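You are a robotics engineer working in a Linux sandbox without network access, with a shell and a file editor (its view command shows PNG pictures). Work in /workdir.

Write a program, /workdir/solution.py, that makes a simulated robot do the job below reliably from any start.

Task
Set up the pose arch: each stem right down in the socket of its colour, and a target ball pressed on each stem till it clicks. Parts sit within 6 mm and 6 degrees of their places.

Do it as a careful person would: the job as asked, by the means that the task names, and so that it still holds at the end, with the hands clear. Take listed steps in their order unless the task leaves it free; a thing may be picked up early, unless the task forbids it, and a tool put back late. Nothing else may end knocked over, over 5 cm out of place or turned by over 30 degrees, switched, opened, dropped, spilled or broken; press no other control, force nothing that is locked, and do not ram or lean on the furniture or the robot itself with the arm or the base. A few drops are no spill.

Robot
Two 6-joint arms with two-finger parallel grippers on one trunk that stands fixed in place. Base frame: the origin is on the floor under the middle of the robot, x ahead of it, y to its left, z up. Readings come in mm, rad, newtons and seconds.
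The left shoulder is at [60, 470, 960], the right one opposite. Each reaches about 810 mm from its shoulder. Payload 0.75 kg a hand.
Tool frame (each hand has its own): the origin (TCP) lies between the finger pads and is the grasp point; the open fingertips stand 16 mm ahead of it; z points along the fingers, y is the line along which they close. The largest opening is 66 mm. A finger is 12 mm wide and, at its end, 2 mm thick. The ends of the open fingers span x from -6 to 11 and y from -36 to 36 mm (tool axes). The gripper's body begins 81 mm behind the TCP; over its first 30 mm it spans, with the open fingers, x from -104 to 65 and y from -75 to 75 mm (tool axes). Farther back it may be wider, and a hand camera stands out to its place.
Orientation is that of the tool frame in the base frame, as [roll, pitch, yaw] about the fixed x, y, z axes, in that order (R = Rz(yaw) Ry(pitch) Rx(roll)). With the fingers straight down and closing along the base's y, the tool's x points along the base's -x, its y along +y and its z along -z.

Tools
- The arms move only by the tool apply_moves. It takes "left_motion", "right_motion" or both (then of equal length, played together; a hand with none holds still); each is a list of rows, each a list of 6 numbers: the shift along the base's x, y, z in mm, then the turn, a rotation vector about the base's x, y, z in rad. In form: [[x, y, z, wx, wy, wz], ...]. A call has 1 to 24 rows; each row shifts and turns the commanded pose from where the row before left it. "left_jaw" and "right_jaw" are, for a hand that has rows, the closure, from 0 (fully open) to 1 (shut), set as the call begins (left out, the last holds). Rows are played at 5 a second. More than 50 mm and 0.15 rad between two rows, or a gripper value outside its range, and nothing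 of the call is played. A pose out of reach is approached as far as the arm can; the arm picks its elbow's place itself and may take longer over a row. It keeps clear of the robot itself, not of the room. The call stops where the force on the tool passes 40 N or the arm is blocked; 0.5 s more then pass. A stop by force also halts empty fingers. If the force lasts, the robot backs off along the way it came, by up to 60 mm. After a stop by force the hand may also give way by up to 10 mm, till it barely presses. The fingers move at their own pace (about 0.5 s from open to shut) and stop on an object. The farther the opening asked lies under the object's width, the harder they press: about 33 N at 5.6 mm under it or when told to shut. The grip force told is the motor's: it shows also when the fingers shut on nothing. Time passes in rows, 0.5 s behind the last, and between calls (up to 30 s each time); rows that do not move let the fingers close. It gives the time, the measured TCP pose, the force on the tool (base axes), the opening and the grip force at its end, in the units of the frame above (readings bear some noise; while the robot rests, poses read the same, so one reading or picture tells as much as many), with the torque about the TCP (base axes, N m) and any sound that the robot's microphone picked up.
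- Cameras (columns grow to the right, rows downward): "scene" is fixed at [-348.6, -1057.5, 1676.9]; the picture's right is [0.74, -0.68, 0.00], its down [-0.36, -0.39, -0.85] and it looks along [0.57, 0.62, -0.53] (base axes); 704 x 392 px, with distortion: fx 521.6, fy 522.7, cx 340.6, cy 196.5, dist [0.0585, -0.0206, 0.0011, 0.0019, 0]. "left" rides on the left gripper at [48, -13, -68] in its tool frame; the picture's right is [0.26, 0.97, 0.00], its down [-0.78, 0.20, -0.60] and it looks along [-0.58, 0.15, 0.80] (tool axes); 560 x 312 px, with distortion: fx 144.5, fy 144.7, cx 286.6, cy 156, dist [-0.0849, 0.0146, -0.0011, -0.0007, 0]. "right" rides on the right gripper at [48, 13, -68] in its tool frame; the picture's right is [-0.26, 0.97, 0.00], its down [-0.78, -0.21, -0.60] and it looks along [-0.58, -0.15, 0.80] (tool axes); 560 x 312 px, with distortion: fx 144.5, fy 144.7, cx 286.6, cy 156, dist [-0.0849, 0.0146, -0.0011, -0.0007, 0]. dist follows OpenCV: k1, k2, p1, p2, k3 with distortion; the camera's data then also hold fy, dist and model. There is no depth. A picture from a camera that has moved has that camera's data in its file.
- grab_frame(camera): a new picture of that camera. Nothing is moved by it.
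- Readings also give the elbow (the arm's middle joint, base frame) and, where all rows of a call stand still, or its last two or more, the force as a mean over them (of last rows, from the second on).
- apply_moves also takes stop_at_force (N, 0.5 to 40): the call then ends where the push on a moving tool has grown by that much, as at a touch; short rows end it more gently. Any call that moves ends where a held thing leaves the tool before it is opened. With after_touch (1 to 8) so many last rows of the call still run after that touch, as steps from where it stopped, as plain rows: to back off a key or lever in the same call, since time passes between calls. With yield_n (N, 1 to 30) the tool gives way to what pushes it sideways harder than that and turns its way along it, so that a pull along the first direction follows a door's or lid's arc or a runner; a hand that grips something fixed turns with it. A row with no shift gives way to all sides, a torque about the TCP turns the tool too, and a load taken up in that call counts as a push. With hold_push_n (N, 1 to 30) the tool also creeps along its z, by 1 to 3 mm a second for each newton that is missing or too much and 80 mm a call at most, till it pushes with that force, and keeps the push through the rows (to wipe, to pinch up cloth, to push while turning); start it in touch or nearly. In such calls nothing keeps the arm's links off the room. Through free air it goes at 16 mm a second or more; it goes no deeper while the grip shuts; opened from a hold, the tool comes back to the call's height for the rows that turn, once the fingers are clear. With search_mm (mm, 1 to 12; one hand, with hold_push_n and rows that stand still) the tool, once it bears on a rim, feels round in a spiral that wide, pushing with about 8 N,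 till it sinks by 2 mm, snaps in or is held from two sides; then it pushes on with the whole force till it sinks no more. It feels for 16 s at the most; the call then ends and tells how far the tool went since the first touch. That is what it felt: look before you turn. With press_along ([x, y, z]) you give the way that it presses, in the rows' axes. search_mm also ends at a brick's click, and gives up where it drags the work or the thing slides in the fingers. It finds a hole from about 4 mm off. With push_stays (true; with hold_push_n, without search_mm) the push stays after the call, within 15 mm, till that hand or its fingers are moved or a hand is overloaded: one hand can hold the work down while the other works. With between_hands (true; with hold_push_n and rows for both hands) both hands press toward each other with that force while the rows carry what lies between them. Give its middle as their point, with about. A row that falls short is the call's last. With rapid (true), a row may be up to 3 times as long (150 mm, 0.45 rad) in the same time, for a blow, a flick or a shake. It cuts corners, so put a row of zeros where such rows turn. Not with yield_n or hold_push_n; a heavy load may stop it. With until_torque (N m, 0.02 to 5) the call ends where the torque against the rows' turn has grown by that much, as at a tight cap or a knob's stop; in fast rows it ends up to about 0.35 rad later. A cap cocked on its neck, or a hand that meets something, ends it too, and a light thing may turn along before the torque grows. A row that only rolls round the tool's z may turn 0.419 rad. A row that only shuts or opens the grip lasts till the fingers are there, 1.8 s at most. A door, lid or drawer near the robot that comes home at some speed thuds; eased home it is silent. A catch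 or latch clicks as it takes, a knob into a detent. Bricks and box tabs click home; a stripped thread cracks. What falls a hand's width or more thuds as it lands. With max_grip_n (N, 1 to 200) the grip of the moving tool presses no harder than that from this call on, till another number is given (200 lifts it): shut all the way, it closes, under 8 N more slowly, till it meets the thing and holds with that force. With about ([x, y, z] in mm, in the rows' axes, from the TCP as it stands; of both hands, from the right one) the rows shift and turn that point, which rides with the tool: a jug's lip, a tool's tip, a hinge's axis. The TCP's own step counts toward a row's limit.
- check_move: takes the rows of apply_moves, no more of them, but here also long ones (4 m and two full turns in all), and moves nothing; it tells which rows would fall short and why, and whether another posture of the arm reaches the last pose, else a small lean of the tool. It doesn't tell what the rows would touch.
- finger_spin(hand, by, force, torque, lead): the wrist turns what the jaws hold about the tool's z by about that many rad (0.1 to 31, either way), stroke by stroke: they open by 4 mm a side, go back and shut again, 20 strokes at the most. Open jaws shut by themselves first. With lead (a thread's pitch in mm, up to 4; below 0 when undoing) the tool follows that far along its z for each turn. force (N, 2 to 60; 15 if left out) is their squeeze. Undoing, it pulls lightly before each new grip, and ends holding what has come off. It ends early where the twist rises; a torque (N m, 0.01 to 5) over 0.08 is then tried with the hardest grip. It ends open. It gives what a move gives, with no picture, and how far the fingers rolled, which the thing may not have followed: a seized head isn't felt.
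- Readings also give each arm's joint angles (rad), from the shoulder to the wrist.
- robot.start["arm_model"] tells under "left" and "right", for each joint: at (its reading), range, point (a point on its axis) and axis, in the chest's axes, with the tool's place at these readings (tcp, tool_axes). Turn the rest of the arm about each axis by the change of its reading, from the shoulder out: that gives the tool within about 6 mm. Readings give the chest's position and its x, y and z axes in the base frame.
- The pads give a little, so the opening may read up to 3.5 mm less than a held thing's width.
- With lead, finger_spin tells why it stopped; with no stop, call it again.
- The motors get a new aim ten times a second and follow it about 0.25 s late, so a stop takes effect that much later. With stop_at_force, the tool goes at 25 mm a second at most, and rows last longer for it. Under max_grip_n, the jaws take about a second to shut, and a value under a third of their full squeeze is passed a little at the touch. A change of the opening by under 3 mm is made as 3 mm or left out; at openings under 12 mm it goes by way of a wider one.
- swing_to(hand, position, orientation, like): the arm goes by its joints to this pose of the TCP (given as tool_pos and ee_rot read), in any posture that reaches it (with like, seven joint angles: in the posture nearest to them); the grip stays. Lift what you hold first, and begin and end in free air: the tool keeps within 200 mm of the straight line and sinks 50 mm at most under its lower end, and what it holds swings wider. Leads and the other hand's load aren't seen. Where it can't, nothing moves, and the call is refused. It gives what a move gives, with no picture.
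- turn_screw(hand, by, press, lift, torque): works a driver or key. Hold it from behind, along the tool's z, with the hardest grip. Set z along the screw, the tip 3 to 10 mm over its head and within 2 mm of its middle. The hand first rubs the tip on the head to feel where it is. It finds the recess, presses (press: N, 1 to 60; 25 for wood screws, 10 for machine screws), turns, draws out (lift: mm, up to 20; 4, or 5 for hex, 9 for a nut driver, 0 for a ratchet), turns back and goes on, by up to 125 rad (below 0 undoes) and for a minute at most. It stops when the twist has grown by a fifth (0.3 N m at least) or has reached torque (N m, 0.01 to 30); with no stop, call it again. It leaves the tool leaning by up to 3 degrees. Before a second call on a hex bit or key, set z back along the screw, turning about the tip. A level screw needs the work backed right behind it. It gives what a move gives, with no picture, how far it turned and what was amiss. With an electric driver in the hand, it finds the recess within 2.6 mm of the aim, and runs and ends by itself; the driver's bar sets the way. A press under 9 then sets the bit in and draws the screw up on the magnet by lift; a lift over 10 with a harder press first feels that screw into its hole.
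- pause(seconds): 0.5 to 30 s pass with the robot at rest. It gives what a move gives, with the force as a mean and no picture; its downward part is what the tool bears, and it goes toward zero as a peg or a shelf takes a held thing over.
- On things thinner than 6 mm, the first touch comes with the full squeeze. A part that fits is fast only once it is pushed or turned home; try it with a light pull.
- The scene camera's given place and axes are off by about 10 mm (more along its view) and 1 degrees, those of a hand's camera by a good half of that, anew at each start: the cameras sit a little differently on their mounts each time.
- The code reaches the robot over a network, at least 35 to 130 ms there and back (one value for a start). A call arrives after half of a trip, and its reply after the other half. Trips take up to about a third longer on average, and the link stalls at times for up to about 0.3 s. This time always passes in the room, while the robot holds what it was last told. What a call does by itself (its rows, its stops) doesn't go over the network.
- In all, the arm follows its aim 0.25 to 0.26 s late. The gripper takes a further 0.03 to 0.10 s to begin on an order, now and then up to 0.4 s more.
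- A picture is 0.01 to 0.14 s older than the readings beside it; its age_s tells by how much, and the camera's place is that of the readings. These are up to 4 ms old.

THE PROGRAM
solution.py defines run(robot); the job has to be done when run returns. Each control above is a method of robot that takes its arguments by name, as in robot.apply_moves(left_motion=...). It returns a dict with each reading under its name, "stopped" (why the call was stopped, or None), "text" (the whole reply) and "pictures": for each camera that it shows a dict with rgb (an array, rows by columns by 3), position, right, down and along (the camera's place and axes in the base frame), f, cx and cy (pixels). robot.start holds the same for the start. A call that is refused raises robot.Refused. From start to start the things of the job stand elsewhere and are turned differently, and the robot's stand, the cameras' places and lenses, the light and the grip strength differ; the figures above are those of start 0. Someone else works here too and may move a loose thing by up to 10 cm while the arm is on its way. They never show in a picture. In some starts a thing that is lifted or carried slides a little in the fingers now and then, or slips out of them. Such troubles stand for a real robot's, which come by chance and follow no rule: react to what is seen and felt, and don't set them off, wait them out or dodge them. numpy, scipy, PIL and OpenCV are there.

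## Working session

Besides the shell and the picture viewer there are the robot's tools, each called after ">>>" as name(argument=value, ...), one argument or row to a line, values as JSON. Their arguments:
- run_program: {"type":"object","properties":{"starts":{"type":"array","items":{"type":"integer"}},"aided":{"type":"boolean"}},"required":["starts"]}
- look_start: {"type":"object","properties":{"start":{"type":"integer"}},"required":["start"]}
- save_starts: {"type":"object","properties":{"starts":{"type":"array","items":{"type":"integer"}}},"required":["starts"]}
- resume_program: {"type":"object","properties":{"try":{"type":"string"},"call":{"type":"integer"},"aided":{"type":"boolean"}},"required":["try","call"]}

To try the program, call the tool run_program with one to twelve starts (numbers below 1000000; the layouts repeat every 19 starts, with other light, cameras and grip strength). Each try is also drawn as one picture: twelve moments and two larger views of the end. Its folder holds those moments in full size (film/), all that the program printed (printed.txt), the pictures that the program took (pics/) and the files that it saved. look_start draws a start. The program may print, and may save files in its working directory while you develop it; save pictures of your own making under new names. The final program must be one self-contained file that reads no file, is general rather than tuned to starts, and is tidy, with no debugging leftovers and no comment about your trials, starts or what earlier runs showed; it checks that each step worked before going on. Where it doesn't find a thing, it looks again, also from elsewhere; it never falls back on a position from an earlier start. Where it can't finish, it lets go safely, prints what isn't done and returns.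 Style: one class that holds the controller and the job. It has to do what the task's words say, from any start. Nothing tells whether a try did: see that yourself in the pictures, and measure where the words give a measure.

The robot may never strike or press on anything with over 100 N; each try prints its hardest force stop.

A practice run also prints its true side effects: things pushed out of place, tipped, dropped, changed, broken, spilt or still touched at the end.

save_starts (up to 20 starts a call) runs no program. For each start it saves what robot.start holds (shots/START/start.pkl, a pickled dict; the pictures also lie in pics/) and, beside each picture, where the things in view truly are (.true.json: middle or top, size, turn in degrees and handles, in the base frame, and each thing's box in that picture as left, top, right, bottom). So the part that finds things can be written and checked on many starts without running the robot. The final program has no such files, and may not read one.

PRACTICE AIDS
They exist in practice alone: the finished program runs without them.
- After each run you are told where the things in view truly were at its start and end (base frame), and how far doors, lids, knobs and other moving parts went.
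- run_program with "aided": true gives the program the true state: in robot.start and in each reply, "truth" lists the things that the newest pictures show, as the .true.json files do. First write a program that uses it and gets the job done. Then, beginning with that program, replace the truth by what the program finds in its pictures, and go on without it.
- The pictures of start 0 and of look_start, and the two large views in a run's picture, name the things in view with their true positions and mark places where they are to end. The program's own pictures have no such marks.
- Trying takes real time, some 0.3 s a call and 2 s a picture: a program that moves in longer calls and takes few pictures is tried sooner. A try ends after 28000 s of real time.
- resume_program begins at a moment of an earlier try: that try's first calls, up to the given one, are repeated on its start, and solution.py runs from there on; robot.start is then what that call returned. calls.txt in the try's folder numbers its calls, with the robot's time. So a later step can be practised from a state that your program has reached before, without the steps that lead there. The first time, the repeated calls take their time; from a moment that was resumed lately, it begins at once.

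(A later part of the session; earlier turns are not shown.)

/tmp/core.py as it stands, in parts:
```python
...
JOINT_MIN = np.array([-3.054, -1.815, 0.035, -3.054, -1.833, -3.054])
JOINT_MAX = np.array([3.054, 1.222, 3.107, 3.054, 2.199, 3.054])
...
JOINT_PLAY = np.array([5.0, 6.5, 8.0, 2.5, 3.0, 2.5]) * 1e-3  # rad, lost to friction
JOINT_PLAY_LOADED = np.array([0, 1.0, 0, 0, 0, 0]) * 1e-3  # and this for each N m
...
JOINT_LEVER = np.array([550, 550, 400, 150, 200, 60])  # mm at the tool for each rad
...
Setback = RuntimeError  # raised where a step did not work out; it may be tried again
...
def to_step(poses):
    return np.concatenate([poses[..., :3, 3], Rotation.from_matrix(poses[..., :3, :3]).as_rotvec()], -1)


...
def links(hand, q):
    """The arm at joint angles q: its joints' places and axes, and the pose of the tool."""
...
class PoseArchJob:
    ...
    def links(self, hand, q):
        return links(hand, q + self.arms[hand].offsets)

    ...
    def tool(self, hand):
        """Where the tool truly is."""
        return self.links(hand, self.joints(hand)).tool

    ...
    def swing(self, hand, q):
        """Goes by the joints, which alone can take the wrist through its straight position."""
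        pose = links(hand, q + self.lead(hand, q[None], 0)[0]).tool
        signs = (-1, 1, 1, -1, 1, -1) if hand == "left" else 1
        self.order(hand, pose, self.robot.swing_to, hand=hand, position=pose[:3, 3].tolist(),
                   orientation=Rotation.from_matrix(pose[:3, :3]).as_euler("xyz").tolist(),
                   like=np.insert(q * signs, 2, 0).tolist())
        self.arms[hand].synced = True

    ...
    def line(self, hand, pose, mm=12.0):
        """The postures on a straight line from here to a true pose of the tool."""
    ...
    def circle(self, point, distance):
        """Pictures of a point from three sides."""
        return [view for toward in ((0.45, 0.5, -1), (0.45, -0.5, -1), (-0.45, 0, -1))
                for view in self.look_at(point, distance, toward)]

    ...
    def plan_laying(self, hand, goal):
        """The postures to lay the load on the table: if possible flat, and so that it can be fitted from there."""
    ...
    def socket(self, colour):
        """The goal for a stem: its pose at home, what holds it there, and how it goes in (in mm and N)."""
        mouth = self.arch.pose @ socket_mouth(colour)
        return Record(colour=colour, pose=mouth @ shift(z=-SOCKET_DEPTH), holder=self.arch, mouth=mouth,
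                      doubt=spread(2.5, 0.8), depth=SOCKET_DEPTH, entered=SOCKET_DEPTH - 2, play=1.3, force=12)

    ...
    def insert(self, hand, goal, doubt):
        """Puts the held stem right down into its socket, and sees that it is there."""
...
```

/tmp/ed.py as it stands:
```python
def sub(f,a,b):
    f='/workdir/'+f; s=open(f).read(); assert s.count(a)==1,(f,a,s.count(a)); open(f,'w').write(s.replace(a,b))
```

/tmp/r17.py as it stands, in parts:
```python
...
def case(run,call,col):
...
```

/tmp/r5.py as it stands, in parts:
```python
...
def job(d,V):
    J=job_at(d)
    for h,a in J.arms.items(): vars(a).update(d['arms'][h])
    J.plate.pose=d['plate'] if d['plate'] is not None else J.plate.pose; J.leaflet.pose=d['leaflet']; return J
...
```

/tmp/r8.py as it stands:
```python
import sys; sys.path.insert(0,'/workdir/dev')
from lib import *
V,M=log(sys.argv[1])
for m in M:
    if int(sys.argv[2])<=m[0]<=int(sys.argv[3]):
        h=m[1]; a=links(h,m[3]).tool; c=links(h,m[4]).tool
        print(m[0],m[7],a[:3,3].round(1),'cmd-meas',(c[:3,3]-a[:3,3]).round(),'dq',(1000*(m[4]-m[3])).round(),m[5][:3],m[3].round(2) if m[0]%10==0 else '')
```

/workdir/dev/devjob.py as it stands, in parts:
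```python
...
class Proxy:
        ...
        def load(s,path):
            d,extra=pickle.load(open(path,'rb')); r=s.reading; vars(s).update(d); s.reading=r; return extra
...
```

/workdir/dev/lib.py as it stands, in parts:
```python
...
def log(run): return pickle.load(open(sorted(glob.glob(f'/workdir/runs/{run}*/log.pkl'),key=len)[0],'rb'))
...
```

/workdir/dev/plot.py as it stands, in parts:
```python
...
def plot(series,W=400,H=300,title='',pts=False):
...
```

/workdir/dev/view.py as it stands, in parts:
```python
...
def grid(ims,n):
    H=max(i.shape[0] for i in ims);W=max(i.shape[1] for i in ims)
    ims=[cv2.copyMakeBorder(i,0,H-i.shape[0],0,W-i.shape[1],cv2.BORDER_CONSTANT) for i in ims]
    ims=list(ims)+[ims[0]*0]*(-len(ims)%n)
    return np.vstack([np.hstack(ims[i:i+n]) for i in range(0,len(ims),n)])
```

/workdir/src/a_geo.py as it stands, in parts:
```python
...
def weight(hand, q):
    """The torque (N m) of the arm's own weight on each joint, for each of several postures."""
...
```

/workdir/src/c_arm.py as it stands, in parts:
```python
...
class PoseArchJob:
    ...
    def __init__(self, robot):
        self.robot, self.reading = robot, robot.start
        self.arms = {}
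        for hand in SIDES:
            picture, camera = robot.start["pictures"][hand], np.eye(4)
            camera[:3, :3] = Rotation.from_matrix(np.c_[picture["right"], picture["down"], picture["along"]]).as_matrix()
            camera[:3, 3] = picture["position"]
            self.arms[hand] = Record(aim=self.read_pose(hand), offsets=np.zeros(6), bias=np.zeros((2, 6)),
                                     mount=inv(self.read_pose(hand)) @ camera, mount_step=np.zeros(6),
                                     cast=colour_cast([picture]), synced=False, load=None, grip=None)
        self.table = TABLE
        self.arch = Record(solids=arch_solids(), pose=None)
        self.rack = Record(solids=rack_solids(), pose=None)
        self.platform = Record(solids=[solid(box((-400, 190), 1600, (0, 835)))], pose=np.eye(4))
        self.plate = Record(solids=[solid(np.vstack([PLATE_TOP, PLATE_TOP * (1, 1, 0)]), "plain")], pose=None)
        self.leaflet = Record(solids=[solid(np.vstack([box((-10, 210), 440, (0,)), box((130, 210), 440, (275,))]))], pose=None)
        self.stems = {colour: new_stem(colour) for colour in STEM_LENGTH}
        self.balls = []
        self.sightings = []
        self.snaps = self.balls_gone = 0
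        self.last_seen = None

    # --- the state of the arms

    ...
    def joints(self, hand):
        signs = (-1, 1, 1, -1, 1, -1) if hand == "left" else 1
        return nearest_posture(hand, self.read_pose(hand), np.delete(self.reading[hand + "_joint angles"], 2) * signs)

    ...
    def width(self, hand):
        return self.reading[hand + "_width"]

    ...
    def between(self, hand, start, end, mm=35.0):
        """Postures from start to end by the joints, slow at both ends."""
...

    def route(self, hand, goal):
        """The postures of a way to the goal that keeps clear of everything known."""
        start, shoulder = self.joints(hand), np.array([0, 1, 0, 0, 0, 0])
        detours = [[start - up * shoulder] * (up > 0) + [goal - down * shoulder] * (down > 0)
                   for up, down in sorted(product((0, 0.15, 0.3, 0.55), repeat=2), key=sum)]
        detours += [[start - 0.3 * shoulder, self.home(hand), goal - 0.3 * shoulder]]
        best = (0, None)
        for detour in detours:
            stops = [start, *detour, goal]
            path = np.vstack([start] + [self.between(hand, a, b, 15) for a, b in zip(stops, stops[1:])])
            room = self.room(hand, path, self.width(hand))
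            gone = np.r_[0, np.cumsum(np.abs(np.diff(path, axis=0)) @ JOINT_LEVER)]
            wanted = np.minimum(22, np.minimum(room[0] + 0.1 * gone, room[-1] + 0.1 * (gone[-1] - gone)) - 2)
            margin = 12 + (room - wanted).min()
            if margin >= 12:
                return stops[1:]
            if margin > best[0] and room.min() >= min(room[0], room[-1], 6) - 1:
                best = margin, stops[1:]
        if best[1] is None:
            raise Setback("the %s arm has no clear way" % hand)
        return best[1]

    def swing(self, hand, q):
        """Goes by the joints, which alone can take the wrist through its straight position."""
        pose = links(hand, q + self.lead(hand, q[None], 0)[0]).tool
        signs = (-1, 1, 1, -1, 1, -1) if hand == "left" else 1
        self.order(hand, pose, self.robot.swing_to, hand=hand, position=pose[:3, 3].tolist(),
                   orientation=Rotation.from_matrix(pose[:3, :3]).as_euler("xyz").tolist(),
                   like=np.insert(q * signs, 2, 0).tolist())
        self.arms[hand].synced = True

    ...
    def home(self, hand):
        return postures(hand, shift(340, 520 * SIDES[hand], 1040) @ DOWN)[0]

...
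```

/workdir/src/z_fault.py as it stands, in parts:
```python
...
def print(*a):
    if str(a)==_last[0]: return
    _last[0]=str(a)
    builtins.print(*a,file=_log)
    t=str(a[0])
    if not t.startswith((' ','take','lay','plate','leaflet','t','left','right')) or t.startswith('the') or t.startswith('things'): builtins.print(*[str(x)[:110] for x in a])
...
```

```bash
cd /workdir && sed -n 1,110p src/a_geo.py; cat dev/lib.py | head -60
```

```text
"""Sets up the pose arch: five stems into their sockets, then a target ball onto each stem.

Everything is found by fitting the known shapes of the parts to the pictures of the hand
cameras. The same pictures calibrate the arms. A part that no single hand can both fetch and
fit is laid on the table in between and taken up again.

Lengths are in mm. A pose is a 4 x 4 matrix; a step is a shift and a rotation vector.
"""
from contextlib import suppress
from itertools import product
from types import SimpleNamespace as Record

import cv2
import numpy as np
from numpy.linalg import inv, norm
from scipy.ndimage import gaussian_filter, gaussian_filter1d, maximum_filter
from scipy.optimize import least_squares
from scipy.spatial import ConvexHull, cKDTree
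from scipy.spatial.transform import Rotation

# The robot.
SIDES = {"left": 1, "right": -1}
SHOULDER = np.array([60.0, 470.0, 960.0])
UPPER_ARM, ELBOW_BEND, FOREARM, HAND = 305.94, 0.1974, 300.0, 199.8
JOINT_MIN = np.array([-3.054, -1.815, 0.035, -3.054, -1.833, -3.054])
JOINT_MAX = np.array([3.054, 1.222, 3.107, 3.054, 2.199, 3.054])
JOINT_SAG = np.array([0, 3.1, 3.1, 3.0, 3.0, 0]) * 1e-3  # rad for each N m of weight
JOINT_PLAY = np.array([5.0, 6.5, 8.0, 2.5, 3.0, 2.5]) * 1e-3  # rad, lost to friction
JOINT_PLAY_LOADED = np.array([0, 1.0, 0, 0, 0, 0]) * 1e-3  # and this for each N m
JOINT_STIFFNESS = np.array([43, 265, 227, 65, 140, 25])  # N m for each rad
JOINT_LEAD = 0.11  # rad; with a command much farther ahead, the arm counts as blocked
JOINT_LEVER = np.array([550, 550, 400, 150, 200, 60])  # mm at the tool for each rad
WIDEST = 66.0
FINGERTIP = 15.25
PAD_X = 3.0
# Where the left hand first looks from, and the right one mirrored: x, y, z, and tilt and yaw in degrees.
STATIONS = (((330, 330, 1020, 15, 15), (360, 170, 1030, 25, -25), (360, 20, 1020, 15, -55)),
            ((380, 60, 1040, 25, -30), (400, 250, 1030, 20, -45), (360, 400, 1020, 20, -15)),
            ((280, 280, 1000, 10, 0), (290, 120, 1020, 20, 10), (300, -40, 1040, 20, -30)))

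# The parts.
TABLE = 740.0
HUES = {"red": 0, "yellow": 47, "green": 137, "blue": 216, "purple": 280}
STEM_LENGTH = {"green": 124, "red": 84, "blue": 104, "purple": 84, "yellow": 104}  # in rack order
SOCKET_TILT = {"red": (-36, 0), "yellow": (-18, -18), "green": (0, 0), "blue": (18, -18), "purple": (36, 0)}
STEM_WIDTH, PIN_LENGTH, PIN_RADIUS, SOCKET_DEPTH = 11.9, 9.3, 3.0, 28.5
STEM_LEAN = 1.3  # degrees that it sags in a slanting socket
BALL_RADIUS, COLLAR_RADIUS, COLLAR_START, COLLAR_END = 14.0, 8.0, 11.6, 24.0
BALL_TILT = 75.0  # degrees off upright, when it lies on sphere and collar
PLATE_TOP = np.array([(-24, -132, 6), (24, -132, 6), (24, 132, 6), (-24, 132, 6)], float)  # of the balls' peg plate
LEAFLET_FACE = np.array([(0, -210, 0), (135, -210, 265), (135, 210, 265), (0, 210, 0)], float)

Setback = RuntimeError  # raised where a step did not work out; it may be tried again


# ---------------------------------------------------------------------------------- poses

def shift(x=0.0, y=0.0, z=0.0):
    pose = np.eye(4)
    pose[:3, 3] = x, y, z
    return pose


def turn(axis, degrees):
    i, j = {"x": (1, 2), "y": (2, 0), "z": (0, 1)}[axis]
    cos, sin = np.cos(np.radians(degrees)), np.sin(np.radians(degrees))
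    poses = np.tile(np.eye(4), np.shape(degrees) + (1, 1))
    poses[..., i, i], poses[..., i, j], poses[..., j, i], poses[..., j, j] = cos, -sin, sin, cos
    return poses


def from_step(steps):
    steps = np.asarray(steps, float)
    poses = np.zeros(steps.shape[:-1] + (4, 4))
    poses[..., :3, :3] = Rotation.from_rotvec(steps[..., 3:]).as_matrix()
    poses[..., :3, 3], poses[..., 3, 3] = steps[..., :3], 1
    return poses


def to_step(poses):
    return np.concatenate([poses[..., :3, 3], Rotation.from_matrix(poses[..., :3, :3]).as_rotvec()], -1)


def carry(pose, points):
    return np.asarray(points, float) @ np.swapaxes(pose[..., :3, :3], -1, -2) + (
        pose[:3, 3] if pose.ndim == 2 else pose[..., None, :3, 3])


def unit(vectors):
    return vectors / (norm(vectors, axis=-1, keepdims=True) + 1e-12)


def angle(a, b):
    return np.degrees(np.arccos(np.clip(np.sum(unit(a) * unit(b), -1), -1, 1)))


def pointing(place, axis):
    """A pose at a place whose z goes along an axis."""
    return from_step(np.r_[place, unit(np.cross(UP, axis) + (1e-9, 0, 0)) * np.radians(angle(UP, axis))])


def spread(mm, degrees):
    """The uncertainty of a pose, as a step."""
    return np.r_[np.broadcast_to(mm, 3), np.radians(np.broadcast_to(degrees, 3))]


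DOWN, UP = turn("y", 180), np.array([0.0, 0.0, 1.0])


# ----------------------------------------------------------------------------- kinematics
import sys,pickle,time; sys.path.insert(0,'/workdir/dev')
import glob,os
src=''.join(open(f).read() for f in ['/workdir/src/a_geo.py','/workdir/src/b_vis.py']+sorted(glob.glob('/workdir/src/b2_*.py'))+['/workdir/src/d_parts.py','/workdir/src/c_arm.py']+sorted(glob.glob('/workdir/src/e_*.py')))
open('/tmp/core.py','w').write(src); sys.path.insert(0,'/tmp')
from core import *
from view import grid,up
np.set_printoptions(precision=2,suppress=True,linewidth=200)
S6=np.array([1,1,1,57.3,57.3,57.3])
def log(run): return pickle.load(open(sorted(glob.glob(f'/workdir/runs/{run}*/log.pkl'),key=len)[0],'rb'))
def view_of(d):
    v=develop(d['picture'],d['pose'],d['cast'] if 'cast' in d else colour_cast([d['picture']])); v.hand=d['hand']; v.width=d['width']; v.tool=d['pose']@inv(d['mount']); v.picture=d['picture']; return v
def draw(v,things=(),k=2,bx=(130,0,430,220),B=()):
    im=up(v.picture,k,0.7)
    for th in things:
        for u in outline(v,th,list(B)).pixels: cv2.circle(im,tuple(((u+0.5)*k-0.5).round().astype(int)),1 if k>2 else 0,(255,255,0),-1)
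    return im[bx[1]*k:bx[3]*k,bx[0]*k:bx[2]*k]
def show(ims,n,f='a'): cv2.imwrite(f'/workdir/v/{f}.png',grid(ims,n))
def job_at(d):
    """A job object with the state logged beside a view."""
    J=PoseArchJob.__new__(PoseArchJob)
    class R: pass
    r=R(); r.start=pickle.load(open(sorted(glob.glob('/workdir/shots/*/start.pkl'))[0],'rb')); J.__init__(r)
    J.table=d['table']; J.arch.pose=d['arch']; J.rack.pose=d['rack']; J.plate.pose=d['arch']@shift(-140,-280); J.leaflet.pose=d['arch']@shift(160,-50)@turn('z',8)
    a=J.arms[d['hand']]; a.offsets=d['offsets']; a.mount=d['mount']; a.cast=d['cast']; a.grip=d['grip']
    J.joints=lambda hand: d['joints'] if hand==d['hand'] else J.home(hand)
    J.width=lambda hand: d['width'] if hand==d['hand'] else 66
    for c in d.get('crowned',()): J.stems[c]=new_stem(c,True)
    for n,s,p in d['things']:
        if n=='ball':
            b=new_ball(np.zeros(3)); b.pose,b.state=p,s; J.balls.append(b)
        else:
            b=J.stems[n.split()[0]]; b.pose,b.state=p,s
        if s=='held': a.load=b
    return J
```

```bash
cd /workdir && rm -rf /tmp/src_bak6 && cp -r src /tmp/src_bak6 && cat /tmp/ed.py && python - <<'EOF'
import sys; sys.path.insert(0,'/tmp')
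from ed import sub
s=open('src/c_arm.py').read()
a=s.index("    def route(self, hand, goal):"); b=s.index("    def swing(self, hand, q):")
new='''    def safety(self, hand, stops):
        """How clear a way through these postures is: 12 or more is ample, under 0 is too tight."""
        path = np.vstack([stops[0]] + [self.between(hand, a, b, 15) for a, b in zip(stops, stops[1:])])
        room = self.room(hand, path, self.width(hand))
        gone = np.r_[0, np.cumsum(np.abs(np.diff(path, axis=0)) @ JOINT_LEVER)]
        wanted = np.minimum(22, np.minimum(room[0] + 0.1 * gone, room[-1] + 0.1 * (gone[-1] - gone)) - 2)
        margin, least = 12 + (room - wanted).min(), min(room[0], room[-1], 6) - 1
        return margin if margin >= 12 else min(margin, 11 * (room.min() - least))

    def route(self, hand, goal):
        """The postures of a way to the goal that keeps clear of everything known."""
        start, shoulder = self.joints(hand), np.array([0, 1, 0, 0, 0, 0])
        detours = [[start - up * shoulder] * (up > 0) + [goal - down * shoulder] * (down > 0)
                   for up, down in sorted(product((0, 0.15, 0.3, 0.55), repeat=2), key=sum)]
        detours += [[start - 0.3 * shoulder, self.home(hand), goal - 0.3 * shoulder]]
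        best, safety = None, -np.inf
        for detour in detours:
            found = self.safety(hand, [start, *detour, goal])
            if found >= 12:
                return [*detour, goal]
            if found > safety:
                best, safety = detour, found
        if safety < 4:  # Bend the best of these ways at random.
            best = np.array([start, *best, goal])
            for _ in range(200):
                bent = best + self.random.normal(0, 0.2, best.shape) * self.random.integers(0, 2, (len(best), 1))
                bent = np.clip(bent, JOINT_MIN + (0.1, 0.1, 0.45, 0.1, 0.1, 0.1), JOINT_MAX - 0.1)
                found = self.safety(hand, [start, *bent, goal])
                if found > safety:
                    best, safety = bent, found
                if safety > 8:
                    break
        if safety < 0:
            raise Setback("the %s arm has no clear way" % hand)
        return [*best, goal]

'''
open('src/c_arm.py','w').write(s[:a]+new+s[b:])
sub('src/c_arm.py',"        self.last_seen = None\n","        self.last_seen = None\n        self.random = np.random.default_rng(0)\n")
EOF
cat > /tmp/r18.py <<'EOF'
exec(open('/tmp/r17.py').read().split("if __name__")[0])
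def test(J,hand,start,g):
    for k in range(4):
        t0=time.time()
        try:
            st=J.route(hand,g); path=np.vstack([start]+[J.between(hand,a,b,15) for a,b in zip([start]+st,st)])
            r=J.room(hand,path,J.width(hand))
            print('ok',len(st),'safety %.1f'%J.safety(hand,[start]+st),'room',r[0].round(),r.min().round(),r[-1].round(),'n',len(path),'%.1fs'%(time.time()-t0))
        except Setback as e: print(e,'%.1fs'%(time.time()-t0))
J,start,g=case('033_start386',606,'yellow'); test(J,'right',start,g)
V,M=log('033_start383'); d=V[-1]; J=job(d,V); J.arms['left'].load=J.stems['yellow']; J.arms['left'].grip=d['grip']
goal=J.socket('yellow'); stops=J.plan_laying('left',goal); test(J,'left',J.joints('left'),stops[3])
EOF
python /tmp/r18.py
```

```text
def sub(f,a,b):
    f='/workdir/'+f; s=open(f).read(); assert s.count(a)==1,(f,a,s.count(a)); open(f,'w').write(s.replace(a,b))
ok 4 safety 8.4 room 28.0 16.0 16.0 n 69 0.4s
ok 4 safety 8.4 room 28.0 16.0 16.0 n 84 1.4s
ok 4 safety 9.4 room 28.0 16.0 16.0 n 125 2.1s
ok 4 safety 13.3 room 28.0 16.0 16.0 n 65 0.4s
ok 4 safety 10.8 room -4.0 -4.0 54.0 n 79 0.6s
ok 4 safety 8.8 room -4.0 -4.0 54.0 n 78 4.0s
ok 4 safety 12.3 room -4.0 -4.0 54.0 n 88 2.0s
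ok 4 safety 14.0 room -4.0 -4.0 54.0 n 111 1.6s
```

```bash
cd /workdir && python /tmp/r8.py 033_start386 322 356 | cut -c1-210; cat dev/devjob.py | head -70
```

```text
322 follow [325.2 -61.6 756.2] cmd-meas [2. 2. 2.] dq [ -3. -12.  10.   3. -19.  -9.] [-1.3 -0.4  3.8] 
323 follow [325.2 -61.6 756.2] cmd-meas [2. 2. 2.] dq [ -3. -12.  10.   3. -19.  -9.] [-0.7 -1.7  3.5] 
324 follow [325.2 -61.6 756.1] cmd-meas [2. 2. 2.] dq [ -3. -12.  10.   3. -19.  -9.] [-0.8 -1.5  4.1] 
325 follow [325.2 -61.6 756.1] cmd-meas [2. 2. 2.] dq [ -3. -12.  10.   3. -19.  -9.] [-1.7 -1.7  3.8] 
326 follow [325.2 -61.6 756.1] cmd-meas [2. 2. 2.] dq [ -3. -12.  10.   3. -19.  -9.] [-0.6 -1.2  4.2] 
327 jaws [324.6 -62.7 756.8] cmd-meas [ 2.  8. 10.] dq [  4. -25.   4.   2. -22.  -9.] [-3.3 -5.2 -0.1] 
328 follow [326.4 -62.9 800.8] cmd-meas [ 4.  8. 17.] dq [ -1. -42.   7.   2. -25. -14.] [ 0.5  3.3 -3.8] 
331 follow [ 404.3 -230.6  871.6] cmd-meas [-1.  1. -1.] dq [ 15.  15.  -1.  20.  28. -10.] [-0.5  1.6  2.3] 
333 follow [ 442.1 -196.8  875.5] cmd-meas [3. 2. 3.] dq [  6.  10. -11.   7.  26.  -6.] [-4.6 -4.2  2.9] 
335 follow [ 441.9 -245.9  839.1] cmd-meas [ 0. -2. -1.] dq [ 1. 15.  4. -1. 36.  1.] [0.1 2.9 3.3] 
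337 follow [ 440.7 -221.9  853.5] cmd-meas [ 4.  7. 12.] dq [ 13.  -8. -13.   9.  27.  -8.] [-1.7  0.  -6. ] 
338 follow [ 442.1 -216.7  844.5] cmd-meas [1. 6. 4.] dq [ 18.   8. -10.  15.  32.  -4.] [-2.8 -4.1  3.6] 
340 follow [ 441.2 -214.8  842.6] cmd-meas [1. 7. 4.] dq [ 18.   9. -15.  21.  25. -13.] [-2.1 -4.2  3.3] [ 0.75  0.42  2.33 -2.57  0.77 -2.67]
341 follow [ 441.7 -214.3  842.6] cmd-meas [1. 6. 4.] dq [ 16.   9. -11.  11.  30. -14.] [-2.  -3.4  3.2] 
342 follow [ 441.8 -214.4  842.6] cmd-meas [1. 6. 4.] dq [ 17.   9. -11.  12.  30.  -8.] [-2.  -2.6  2.7] 
343 follow [ 441.8 -214.3  842.7] cmd-meas [1. 6. 4.] dq [ 17.   9. -11.  11.  30.  -8.] [-2.3 -3.9  2.2] 
344 follow [ 441.8 -214.1  842.7] cmd-meas [1. 6. 4.] dq [ 16.   9. -10.  10.  30.  -7.] [-0.4 -3.6  2.4] 
345 follow [ 441.9 -214.   842.8] cmd-meas [1. 6. 4.] dq [ 16.   9. -10.  10.  31.  -7.] [-1.7 -3.5  2.8] 
346 follow [ 441.9 -213.9  842.8] cmd-meas [1. 6. 4.] dq [16.  9. -9.  9. 31. -7.] [-1.2 -3.2  1.8] 
347 follow [ 441.9 -213.9  842.5] cmd-meas [1. 7. 4.] dq [15.  7. -9.  2. 28. -5.] [-2.5 -3.9  2.3] 
348 follow [ 441.9 -212.4  843. ] cmd-meas [1. 6. 4.] dq [15.  8. -8.  7. 30. -4.] [-3.5 -2.3  4.9] 
349 follow [ 441.6 -213.9  839.2] cmd-meas [1. 9. 3.] dq [ 21.  15. -15.  12.  37.  -7.] [-3.  -5.1  4. ] 
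350 follow [ 444.1 -215.   838. ] cmd-meas [-2. 11.  3.] dq [ 29.  14. -14.  14.  34.  -7.] [-3.  -6.2  5.2] [ 0.75  0.44  2.32 -2.55  0.77 -2.66]
351 follow [ 445.4 -215.3  838. ] cmd-meas [-3. 13.  1.] dq [ 31.  17. -14.   8.  29. -10.] [-4.  -4.7  7.5] 
352 follow [ 438.2 -222.9  831.7] cmd-meas [2. 3. 6.] dq [ 12.  -0.  -5.  20.  28. -11.] [ 3.   4.9 -2.8] 
353 follow [ 442.3 -214.   843.5] cmd-meas [ 2.  9. 12.] dq [ 19.  -7. -15.  15.  29. -14.] [-1.  -1.9 -3.8] 
354 follow [ 442.3 -213.1  844. ] cmd-meas [1. 7. 3.] dq [ 16.  11. -13.  11.  23. -10.] [-0.6 -1.7  2.9] 
355 follow [ 441.6 -211.9  843.7] cmd-meas [1. 7. 4.] dq [ 15.  10. -11.   2.  32.  -5.] [-2.6 -4.3  3.4] 
356 follow [ 441.  -210.3  843.2] cmd-meas [1. 7. 5.] dq [ 12.   5. -11.  -3.  26.   1.] [-2.7 -3.9  1. ] 
import pickle,time,numpy as np
np.set_printoptions(precision=2,suppress=True,linewidth=200)
class Proxy:
    def __init__(s,r,j): s.r=r; s.j=j; s.start=r.start; s.Refused=r.Refused
    def __getattr__(s,n):
        f=getattr(s.r,n)
        def g(**k):
            s.j.calls+=1; o=f(**k); s.j.truth=o.get('truth') or s.j.truth
            extra=[l for l in o['text'].split('\n') if not l.startswith(('time','left','right','chest','taken','stops so far'))]
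            if extra: print('   #%d text:'%s.j.calls,' | '.join(extra)[:250])
            return o
        return g
def wrap(C,G):
    class D(C):
        def __init__(s,robot,resume=False):
            s.calls=0; s.truth=robot.start.get('truth'); s.views=[]; s.moves=[]; s.t0=time.time()
            if resume: s.robot=Proxy(robot,s); s.reading=robot.start
            else: super().__init__(Proxy(robot,s))
        def look(s,hand):
            v=super().look(hand); a=s.arms[hand]
            s.views.append(dict(call=s.calls,cast=a.cast,picture=v.picture,pose=v.pose,hand=hand,joints=v.joints,width=v.width,truth=s.truth,mount=s.mount(hand),offsets=a.offsets.copy(),grip=a.grip,load=a.load and a.load.name,arch=s.arch.pose,rack=s.rack.pose,table=s.table,
                things=[(t.name,t.state,t.pose) for t in [*s.stems.values(),*s.balls]],bias={h:x.bias.copy() for h,x in s.arms.items()},arms={h:dict(vars(x),load=None,bias=x.bias.copy()) for h,x in s.arms.items()},plate=s.plate.pose,leaflet=s.leaflet.pose,crowned={c for c,x in s.stems.items() if x.crowned},by=[f.function for f in __import__('inspect').stack()[1:4]]))
            return v
        def play(s,hand,aims,**o):
            q0=s.joints(hand)
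            try: super().play(hand,aims,**o)
            finally:
                q=s.joints(hand); s.moves.append((s.calls,hand,q0,q,G['nearest_posture'](hand,s.arms[hand].aim,q),np.r_[s.reading[hand+'_contact_force'],s.reading[hand+'_wrist_torque']],s.width(hand),__import__('inspect').stack()[2].function))
        def report(s):
            print('t',s.reading['time'],'real',round(time.time()-s.t0),'calls',s.calls,'table',round(s.table,1),'arch',G['to_step'](s.arch.pose)*[1,1,1,57,57,57],'rack-arch',G['to_step'](np.linalg.inv(s.arch.pose)@s.rack.pose)*[1,1,1,57,57,57])
            for h,a in s.arms.items():
                E=np.array([x.weights@G['to_step'](np.linalg.inv(s.links(h,x.joints).tool@s.mount(h))@x.fixture.pose@np.linalg.inv(x.seen)) for x in s.sightings if x.hand==h])
                print(h,'off',np.degrees(a.offsets),'mount',s.mount(h)[:3,3],a.mount_step*[1,1,1,57,57,57],'n',len(E),'chi',np.sqrt((E**2).mean(1)).round(1)[-12:],'bias',1000*a.bias.ravel().round(4))
        def dump(s,name,**extra):
            print('DUMP',name,'at call',s.calls)
            pickle.dump(({k:v for k,v in vars(s).items() if k not in ('robot','views','moves','t0')},extra),open(name+'.pkl','wb'))
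        def load(s,path):
            d,extra=pickle.load(open(path,'rb')); r=s.reading; vars(s).update(d); s.reading=r; return extra
        def save(s): pickle.dump((s.views,s.moves),open('log.pkl','wb'))
    return D

def resume(C,G,robot,run,call):
    import glob
    V,M=pickle.load(open(f'/workdir/runs/{run}/log.pkl','rb')); d=[v for v in V if v['call']==call][0]
    class R: pass
    r=R(); r.start=pickle.load(open(sorted(glob.glob('/workdir/shots/*/start.pkl'))[0],'rb')); r.Refused=robot.Refused
    J=wrap(C,G)(r); J.robot.r=robot; J.calls=call
    J.table=d['table']; J.arch.pose=d['arch']; J.rack.pose=d['rack']; shift=G['shift']
    J.plate.pose=d.get('plate',d['arch']@shift(-140,-280)); J.leaflet.pose=d.get('leaflet',d['arch']@shift(160,-50))
    for c in d.get('crowned',()): J.stems[c]=G['new_stem'](c,True)
    for h,a in J.arms.items():
        e=[v for v in V if v['call']<=call and v['hand']==h][-1]
        a.offsets,a.mount,a.cast,a.grip,a.synced=e['offsets'],e['mount'],e['cast'],e['grip'],True
        a.aim=G['links'](h,[m for m in M if m[0]<=call and m[1]==h][-1][4]).tool
        if 'arms' in d: vars(a).update(d['arms'][h])
    for n,s,p in d['things']:
        if n=='ball': b=G['new_ball'](np.zeros(3)); J.balls.append(b)
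        else: b=J.stems[n.split()[0]]
        b.pose,b.state=p,s
        if s=='held': J.arms[d['hand']].load=b
    J.last_seen=d['arch'][:3,3]
    J.reading=robot.pause(seconds=0.5)
    return J,d
```

```bash
cd /workdir && sed -n 110,175p src/a_geo.py && cat > /tmp/r19.py <<'EOF'
import sys; sys.path.insert(0,'/workdir/dev')
from lib import *
import glob
for f in sorted(glob.glob('/workdir/runs/03[0-3]*/log.pkl')):
    V,M=pickle.load(open(f,'rb'))
    for h in ('left','right'):
        ms=[m for m in M if m[1]==h and m[7]=='follow' and abs(m[5][:3]).max()<7]
        if len(ms)<30: continue
        q0=np.array([m[2] for m in ms]); q=np.array([m[3] for m in ms]); c=np.array([m[4] for m in ms]); W=weight(h,q)
        out=[]
        for j in (2,3,4):
            ok=(abs(q-q0)[:,j]>0.02)&(abs(q-q0)[:,j]<0.4)&(abs(c-q).max(1)<0.08)
            A=np.c_[-W[ok,j],np.sign((q-q0)[ok,j]),np.ones(ok.sum())]; y=1000*(c-q)[ok,j]
            x=np.linalg.lstsq(A,y,rcond=None)[0]
            out.append('j%d n%3d sag %5.1f play %4.1f c %5.1f rms %3.1f W[%.1f %.1f]'%(j+1,ok.sum(),*x,np.std(y-A@x),W[ok,j].min(),W[ok,j].max()))
        print(f.split('/')[-2][:12],h[0],' | '.join(out[1:]))
EOF
python /tmp/r19.py | head -50
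```

```text
# ----------------------------------------------------------------------------- kinematics

def links(hand, q):
    """The arm at joint angles q: its joints' places and axes, and the pose of the tool."""
    a, bend = np.degrees(np.moveaxis(q, -1, 0)), np.degrees(ELBOW_BEND)
    base = shift(*SHOULDER * (1, SIDES[hand], 1)) @ turn("z", a[0])
    elbow = base @ turn("y", a[1] + bend) @ shift(z=UPPER_ARM)
    wrist = elbow @ turn("y", a[2] - bend) @ shift(z=FOREARM) @ turn("z", a[3])
    tool = wrist @ turn("y", a[4]) @ turn("z", a[5]) @ shift(z=HAND)
    joints = ((base, 2), (base, 1), (elbow, 1), (wrist, 2), (wrist, 1), (tool, 2))
    return Record(tool=tool, points=np.stack([frame[..., :3, 3] for frame, _ in joints], -2),
                  axes=np.stack([frame[..., :3, axis] for frame, axis in joints], -2))


def postures(hand, poses):
    """The two sets of joint angles (wrist bent either way) for each pose; NaN if out of reach."""
    wrist = poses[..., :3, 3] - HAND * poses[..., :3, 2] - SHOULDER * (1, SIDES[hand], 1)
    span = norm(wrist, axis=-1)
    swing = np.arctan2(wrist[..., 1], wrist[..., 0])
    with np.errstate(invalid="ignore"):
        bend = np.arccos((span ** 2 - UPPER_ARM ** 2 - FOREARM ** 2) / (2 * UPPER_ARM * FOREARM))
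    lean = np.arccos(wrist[..., 2] / span) - np.arctan2(FOREARM * np.sin(bend), UPPER_ARM + FOREARM * np.cos(bend))
    cs, ss, cp, sp = np.cos(swing), np.sin(swing), np.cos(lean + bend), np.sin(lean + bend)
    forearm = np.stack([cs * cp, ss * cp, -sp, -ss, cs, 0 * cs, cs * sp, ss * sp, cp], -1)
    m = forearm.reshape(span.shape + (3, 3)) @ poses[..., :3, :3]
    return np.stack([np.stack([swing, lean - ELBOW_BEND, bend + ELBOW_BEND,
                               np.arctan2(way * m[..., 1, 2], way * m[..., 0, 2]),
                               way * np.arccos(np.clip(m[..., 2, 2], -1, 1)),
                               np.arctan2(way * m[..., 2, 1], -way * m[..., 2, 0])], -1) for way in (1, -1)], -2)


def nearest_posture(hand, pose, near):
    both = postures(hand, pose)
    return both[np.argmin(np.abs(both - near).sum(1))]


def ease(q):
    """How far (rad) a posture is from the joint limits, the stretched arm and the straight wrist."""
    limits = np.minimum(q - JOINT_MIN, JOINT_MAX - q).min(-1) - 0.04
    return np.nan_to_num(np.minimum(limits, np.minimum(q[..., 2] - 0.45, np.abs(q[..., 4]) - 0.2)), nan=-1)


def weight(hand, q):
    """The torque (N m) of the arm's own weight on each joint, for each of several postures."""
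    arm = links(hand, q)
    masses = ((0.8, arm.points[:, 1:3].mean(1, keepdims=True), 1), (0.75, arm.points[:, 2:4].mean(1, keepdims=True), 2),
              (0.8, carry(arm.tool, [[-8, 0, -115]]), 5))
    return sum(kg * 9.81e-3 * (np.cross(centre - arm.points, [0, 0, -1]) * arm.axes).sum(2) * (np.arange(6) <= last)
               for kg, centre, last in masses)


# --------------------------------------------------------------------------------- shapes

def lattice(xs, ys, zs):
    """The points of a grid, indexed by x, y and z."""
    return np.stack(np.meshgrid(xs, ys, zs, indexing="ij"), -1).astype(float)


def box(x, y, z):
    """The corners of a box; each argument is a (from, to) pair or a centred size."""
    return np.array(list(product(*[(-s / 2, s / 2) if np.isscalar(s) else s for s in (x, y, z)])), float)


def cylinder(radius, low, high):
    around = np.arange(24) * np.pi / 12
    return np.array([(radius * np.cos(a), radius * np.sin(a), z) for a in around for z in (low, high)])
032_start380 l j4 n 20 sag  15.0 play  2.3 c   1.1 rms 3.5 W[-0.5 0.4] | j5 n 26 sag   9.1 play  1.5 c  -0.9 rms 4.8 W[-0.5 0.7]
032_start380 r j4 n 39 sag  15.2 play  0.8 c  -0.1 rms 5.8 W[-0.2 0.4] | j5 n 57 sag  10.5 play  1.4 c   1.6 rms 4.7 W[-0.5 0.7]
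032_start381 l j4 n 13 sag  32.0 play -0.1 c   8.8 rms 5.8 W[-0.2 0.3] | j5 n 15 sag  15.6 play -0.7 c  -3.0 rms 6.7 W[-0.5 0.3]
032_start381 r j4 n 79 sag   8.8 play  0.0 c   0.4 rms 6.5 W[-0.5 0.5] | j5 n 73 sag   7.2 play  1.5 c  -0.0 rms 3.4 W[-0.6 0.6]
032_start383 l j4 n 65 sag  26.1 play  1.4 c   0.6 rms 4.6 W[-0.4 0.3] | j5 n 78 sag   6.6 play  1.7 c   2.6 rms 8.1 W[-0.6 0.6]
032_start383 r j4 n 75 sag  37.0 play  1.4 c   0.5 rms 5.6 W[-0.5 0.4] | j5 n 74 sag   9.8 play  0.9 c   1.0 rms 5.4 W[-0.3 0.6]
032_start385 l j4 n 30 sag  17.6 play  0.5 c   1.3 rms 3.6 W[-0.4 0.5] | j5 n 52 sag   8.7 play  2.0 c   0.0 rms 3.4 W[-0.7 0.3]
032_start385 r j4 n 52 sag  12.2 play  0.7 c   0.2 rms 8.0 W[-0.2 0.5] | j5 n 66 sag   9.4 play  2.2 c  -1.6 rms 5.0 W[-0.5 0.7]
032_start389 l j4 n 25 sag  17.3 play  1.2 c  -0.2 rms 8.8 W[-0.5 0.4] | j5 n 41 sag  15.6 play  2.6 c  -0.0 rms 4.3 W[-0.5 0.5]
032_start389 r j4 n 33 sag  23.4 play -1.0 c  -1.7 rms 6.9 W[-0.1 0.4] | j5 n 27 sag   4.7 play  1.3 c   0.2 rms 5.1 W[-0.4 0.6]
032_start392 l j4 n 34 sag  11.1 play -0.5 c   0.1 rms 5.6 W[-0.2 0.3] | j5 n 34 sag   8.2 play  3.7 c   2.5 rms 5.1 W[-0.6 0.3]
032_start392 r j4 n 50 sag  -4.5 play  0.9 c  -1.4 rms 6.5 W[-0.2 0.5] | j5 n 94 sag   5.4 play  1.0 c   2.1 rms 7.1 W[-0.7 0.6]
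033_start381 l j4 n 20 sag  20.7 play  1.1 c   0.8 rms 6.4 W[-0.4 0.3] | j5 n 21 sag  15.1 play  1.1 c  -3.3 rms 5.8 W[-0.5 0.3]
033_start381 r j4 n 52 sag   9.4 play -1.4 c   1.4 rms 6.4 W[-0.5 0.5] | j5 n 86 sag  10.2 play  1.9 c   1.5 rms 4.4 W[-0.5 0.7]
033_start383 l j4 n 32 sag  11.2 play  1.6 c   0.2 rms 4.0 W[-0.2 0.3] | j5 n 41 sag  12.0 play  1.2 c  -1.1 rms 5.4 W[-0.5 0.3]
033_start386 l j4 n 94 sag  12.9 play  2.2 c   0.6 rms 4.9 W[-0.4 0.4] | j5 n 82 sag   7.7 play  0.5 c  -0.0 rms 5.4 W[-0.6 0.6]
033_start386 r j4 n 64 sag   2.4 play  0.8 c   2.0 rms 7.4 W[-0.1 0.3] | j5 n113 sag  29.5 play  0.2 c  -0.8 rms 10.6 W[-0.7 0.6]
033_start389 l j4 n 43 sag  13.8 play  1.1 c  -2.0 rms 8.3 W[-0.5 0.4] | j5 n 46 sag  10.9 play  1.7 c  -0.3 rms 4.9 W[-0.6 0.7]
033_start389 r j4 n 21 sag   3.3 play -0.1 c   2.5 rms 6.9 W[-0.3 0.3] | j5 n 40 sag  11.4 play  1.7 c   1.7 rms 3.5 W[-0.4 0.6]
033_start392 l j4 n 23 sag  17.8 play  0.7 c   1.5 rms 6.8 W[-0.4 0.3] | j5 n 36 sag   8.8 play  3.2 c   1.6 rms 5.2 W[-0.5 0.6]
033_start392 r j4 n 74 sag  16.5 play  1.8 c  -0.2 rms 5.4 W[-0.5 0.4] | j5 n130 sag  17.5 play  1.7 c  -4.0 rms 6.6 W[-0.7 0.6]
033_start394 l j4 n 42 sag  12.3 play  1.2 c  -1.5 rms 7.2 W[-0.5 0.4] | j5 n 66 sag  15.7 play  1.3 c  -1.0 rms 4.9 W[-0.6 0.6]
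033_start394 r j4 n 60 sag   4.1 play  0.1 c   0.3 rms 7.8 W[-0.2 0.4] | j5 n 54 sag  10.7 play  0.9 c   0.9 rms 3.6 W[-0.5 0.7]
```

```bash
cd /workdir && cat > /tmp/r20.py <<'EOF'
import sys; sys.path.insert(0,'/workdir/dev')
from lib import *
import matplotlib; matplotlib.use('Agg')
import matplotlib.pyplot as plt
runs=sys.argv[1:]
fig,ax=plt.subplots(len(runs),2,figsize=(16,3*len(runs)),squeeze=False)
for r,run in enumerate(runs):
    V,M=log(run)
    for c,h in enumerate(('left','right')):
        ms=[m for m in M if m[1]==h and m[7]=='follow' and abs(m[5][:3]).max()<7 and abs(m[3]-m[2]).max()>0.02]
        if not ms: continue
        q0=np.array([m[2] for m in ms]); q=np.array([m[3] for m in ms]); cm=np.array([m[4] for m in ms]); W=weight(h,q)
        pred=q+np.sign(q-q0)*(JOINT_PLAY+JOINT_PLAY_LOADED*abs(W))-W*np.array([0,3.1,3.1,12,8,0])*1e-3
        e=to_step(links(h,cm).tool@inv(links(h,pred).tool))[:,3:]*1000
        for k in range(3): ax[r,c].plot([m[0] for m in ms],e[:,k],'.',label='xyz'[k])
        ax[r,c].set_title(run+' '+h); ax[r,c].set_ylim(-40,40); ax[r,c].grid()
        sw=[l for l in open(glob.glob(f'/workdir/runs/{run}*/calls.txt')[0]) if 'swing_to' in l and h in l]
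        for l in sw: ax[r,c].axvline(int(l.split()[0].strip(':.')),color='k',lw=0.5)
ax[0,0].legend(); plt.tight_layout(); plt.savefig('/workdir/v/a.png',dpi=80)
EOF
python -c "import matplotlib" 2>&1; grep swing runs/033_start386/calls.txt | head -3 | cut -c1-200; python /tmp/r20.py 033_start386 033_start392 032_start383
```

```text
Traceback (most recent call last):
  File "<string>", line 1, in <module>
    import matplotlib
ModuleNotFoundError: No module named 'matplotlib'
2 4.7 s swing_to
4 9.5 s swing_to
25 43.2 s swing_toTraceback (most recent call last):
  File "/tmp/r20.py", line 3, in <module>
    import matplotlib; matplotlib.use('Agg')
    ^^^^^^^^^^^^^^^^^
ModuleNotFoundError: No module named 'matplotlib'
```

```bash
cd /workdir && cat > /tmp/r20.py <<'EOF'
import sys; sys.path.insert(0,'/workdir/dev')
from lib import *
runs=sys.argv[1:]; ims=[]
for r,run in enumerate(runs):
    V,M=log(run); N=M[-1][0]
    for c,h in enumerate(('left','right')):
        im=np.full((260,800,3),255,np.uint8); X=lambda n:int(n/N*790)+5; Y=lambda e:int(130-3*e)
        for e in range(-40,41,10): cv2.line(im,(0,Y(e)),(800,Y(e)),(200,200,200) if e else (0,0,0),1)
        for n in range(0,N,100): cv2.putText(im,str(n),(X(n),255),0,0.4,(0,0,0))
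        for l in open(glob.glob(f'/workdir/runs/{run}*/calls.txt')[0]):
            if 'swing_to' in l: x=X(int(l.split()[0])); cv2.line(im,(x,0),(x,12),(0,0,0),1)
        cv2.putText(im,run+' '+h,(300,25),0,0.5,(0,0,0))
        ms=[m for m in M if m[1]==h and m[7]=='follow' and abs(m[5][:3]).max()<7 and abs(m[3]-m[2]).max()>0.02]
        if ms:
          q0=np.array([m[2] for m in ms]); q=np.array([m[3] for m in ms]); cm=np.array([m[4] for m in ms]); W=weight(h,q)
          pred=q+np.sign(q-q0)*(JOINT_PLAY+JOINT_PLAY_LOADED*abs(W))-W*np.array([0,3.1,3.1,12,8,0])*1e-3
          e=to_step(links(h,cm).tool@inv(links(h,pred).tool))[:,3:]*1000
          for m,ee in zip(ms,e):
            for k,col in enumerate(((0,0,255),(0,160,0),(255,0,0))): cv2.circle(im,(X(m[0]),Y(np.clip(ee[k],-42,42))),2,col,-1)
        ims.append(im)
cv2.imwrite('/workdir/v/a.png',np.vstack([np.hstack(ims[i:i+2]) for i in range(0,len(ims),2)]))
EOF
python /tmp/r20.py 033_start386 033_start392 032_start383 033_start381
```

```text
(no output)
```

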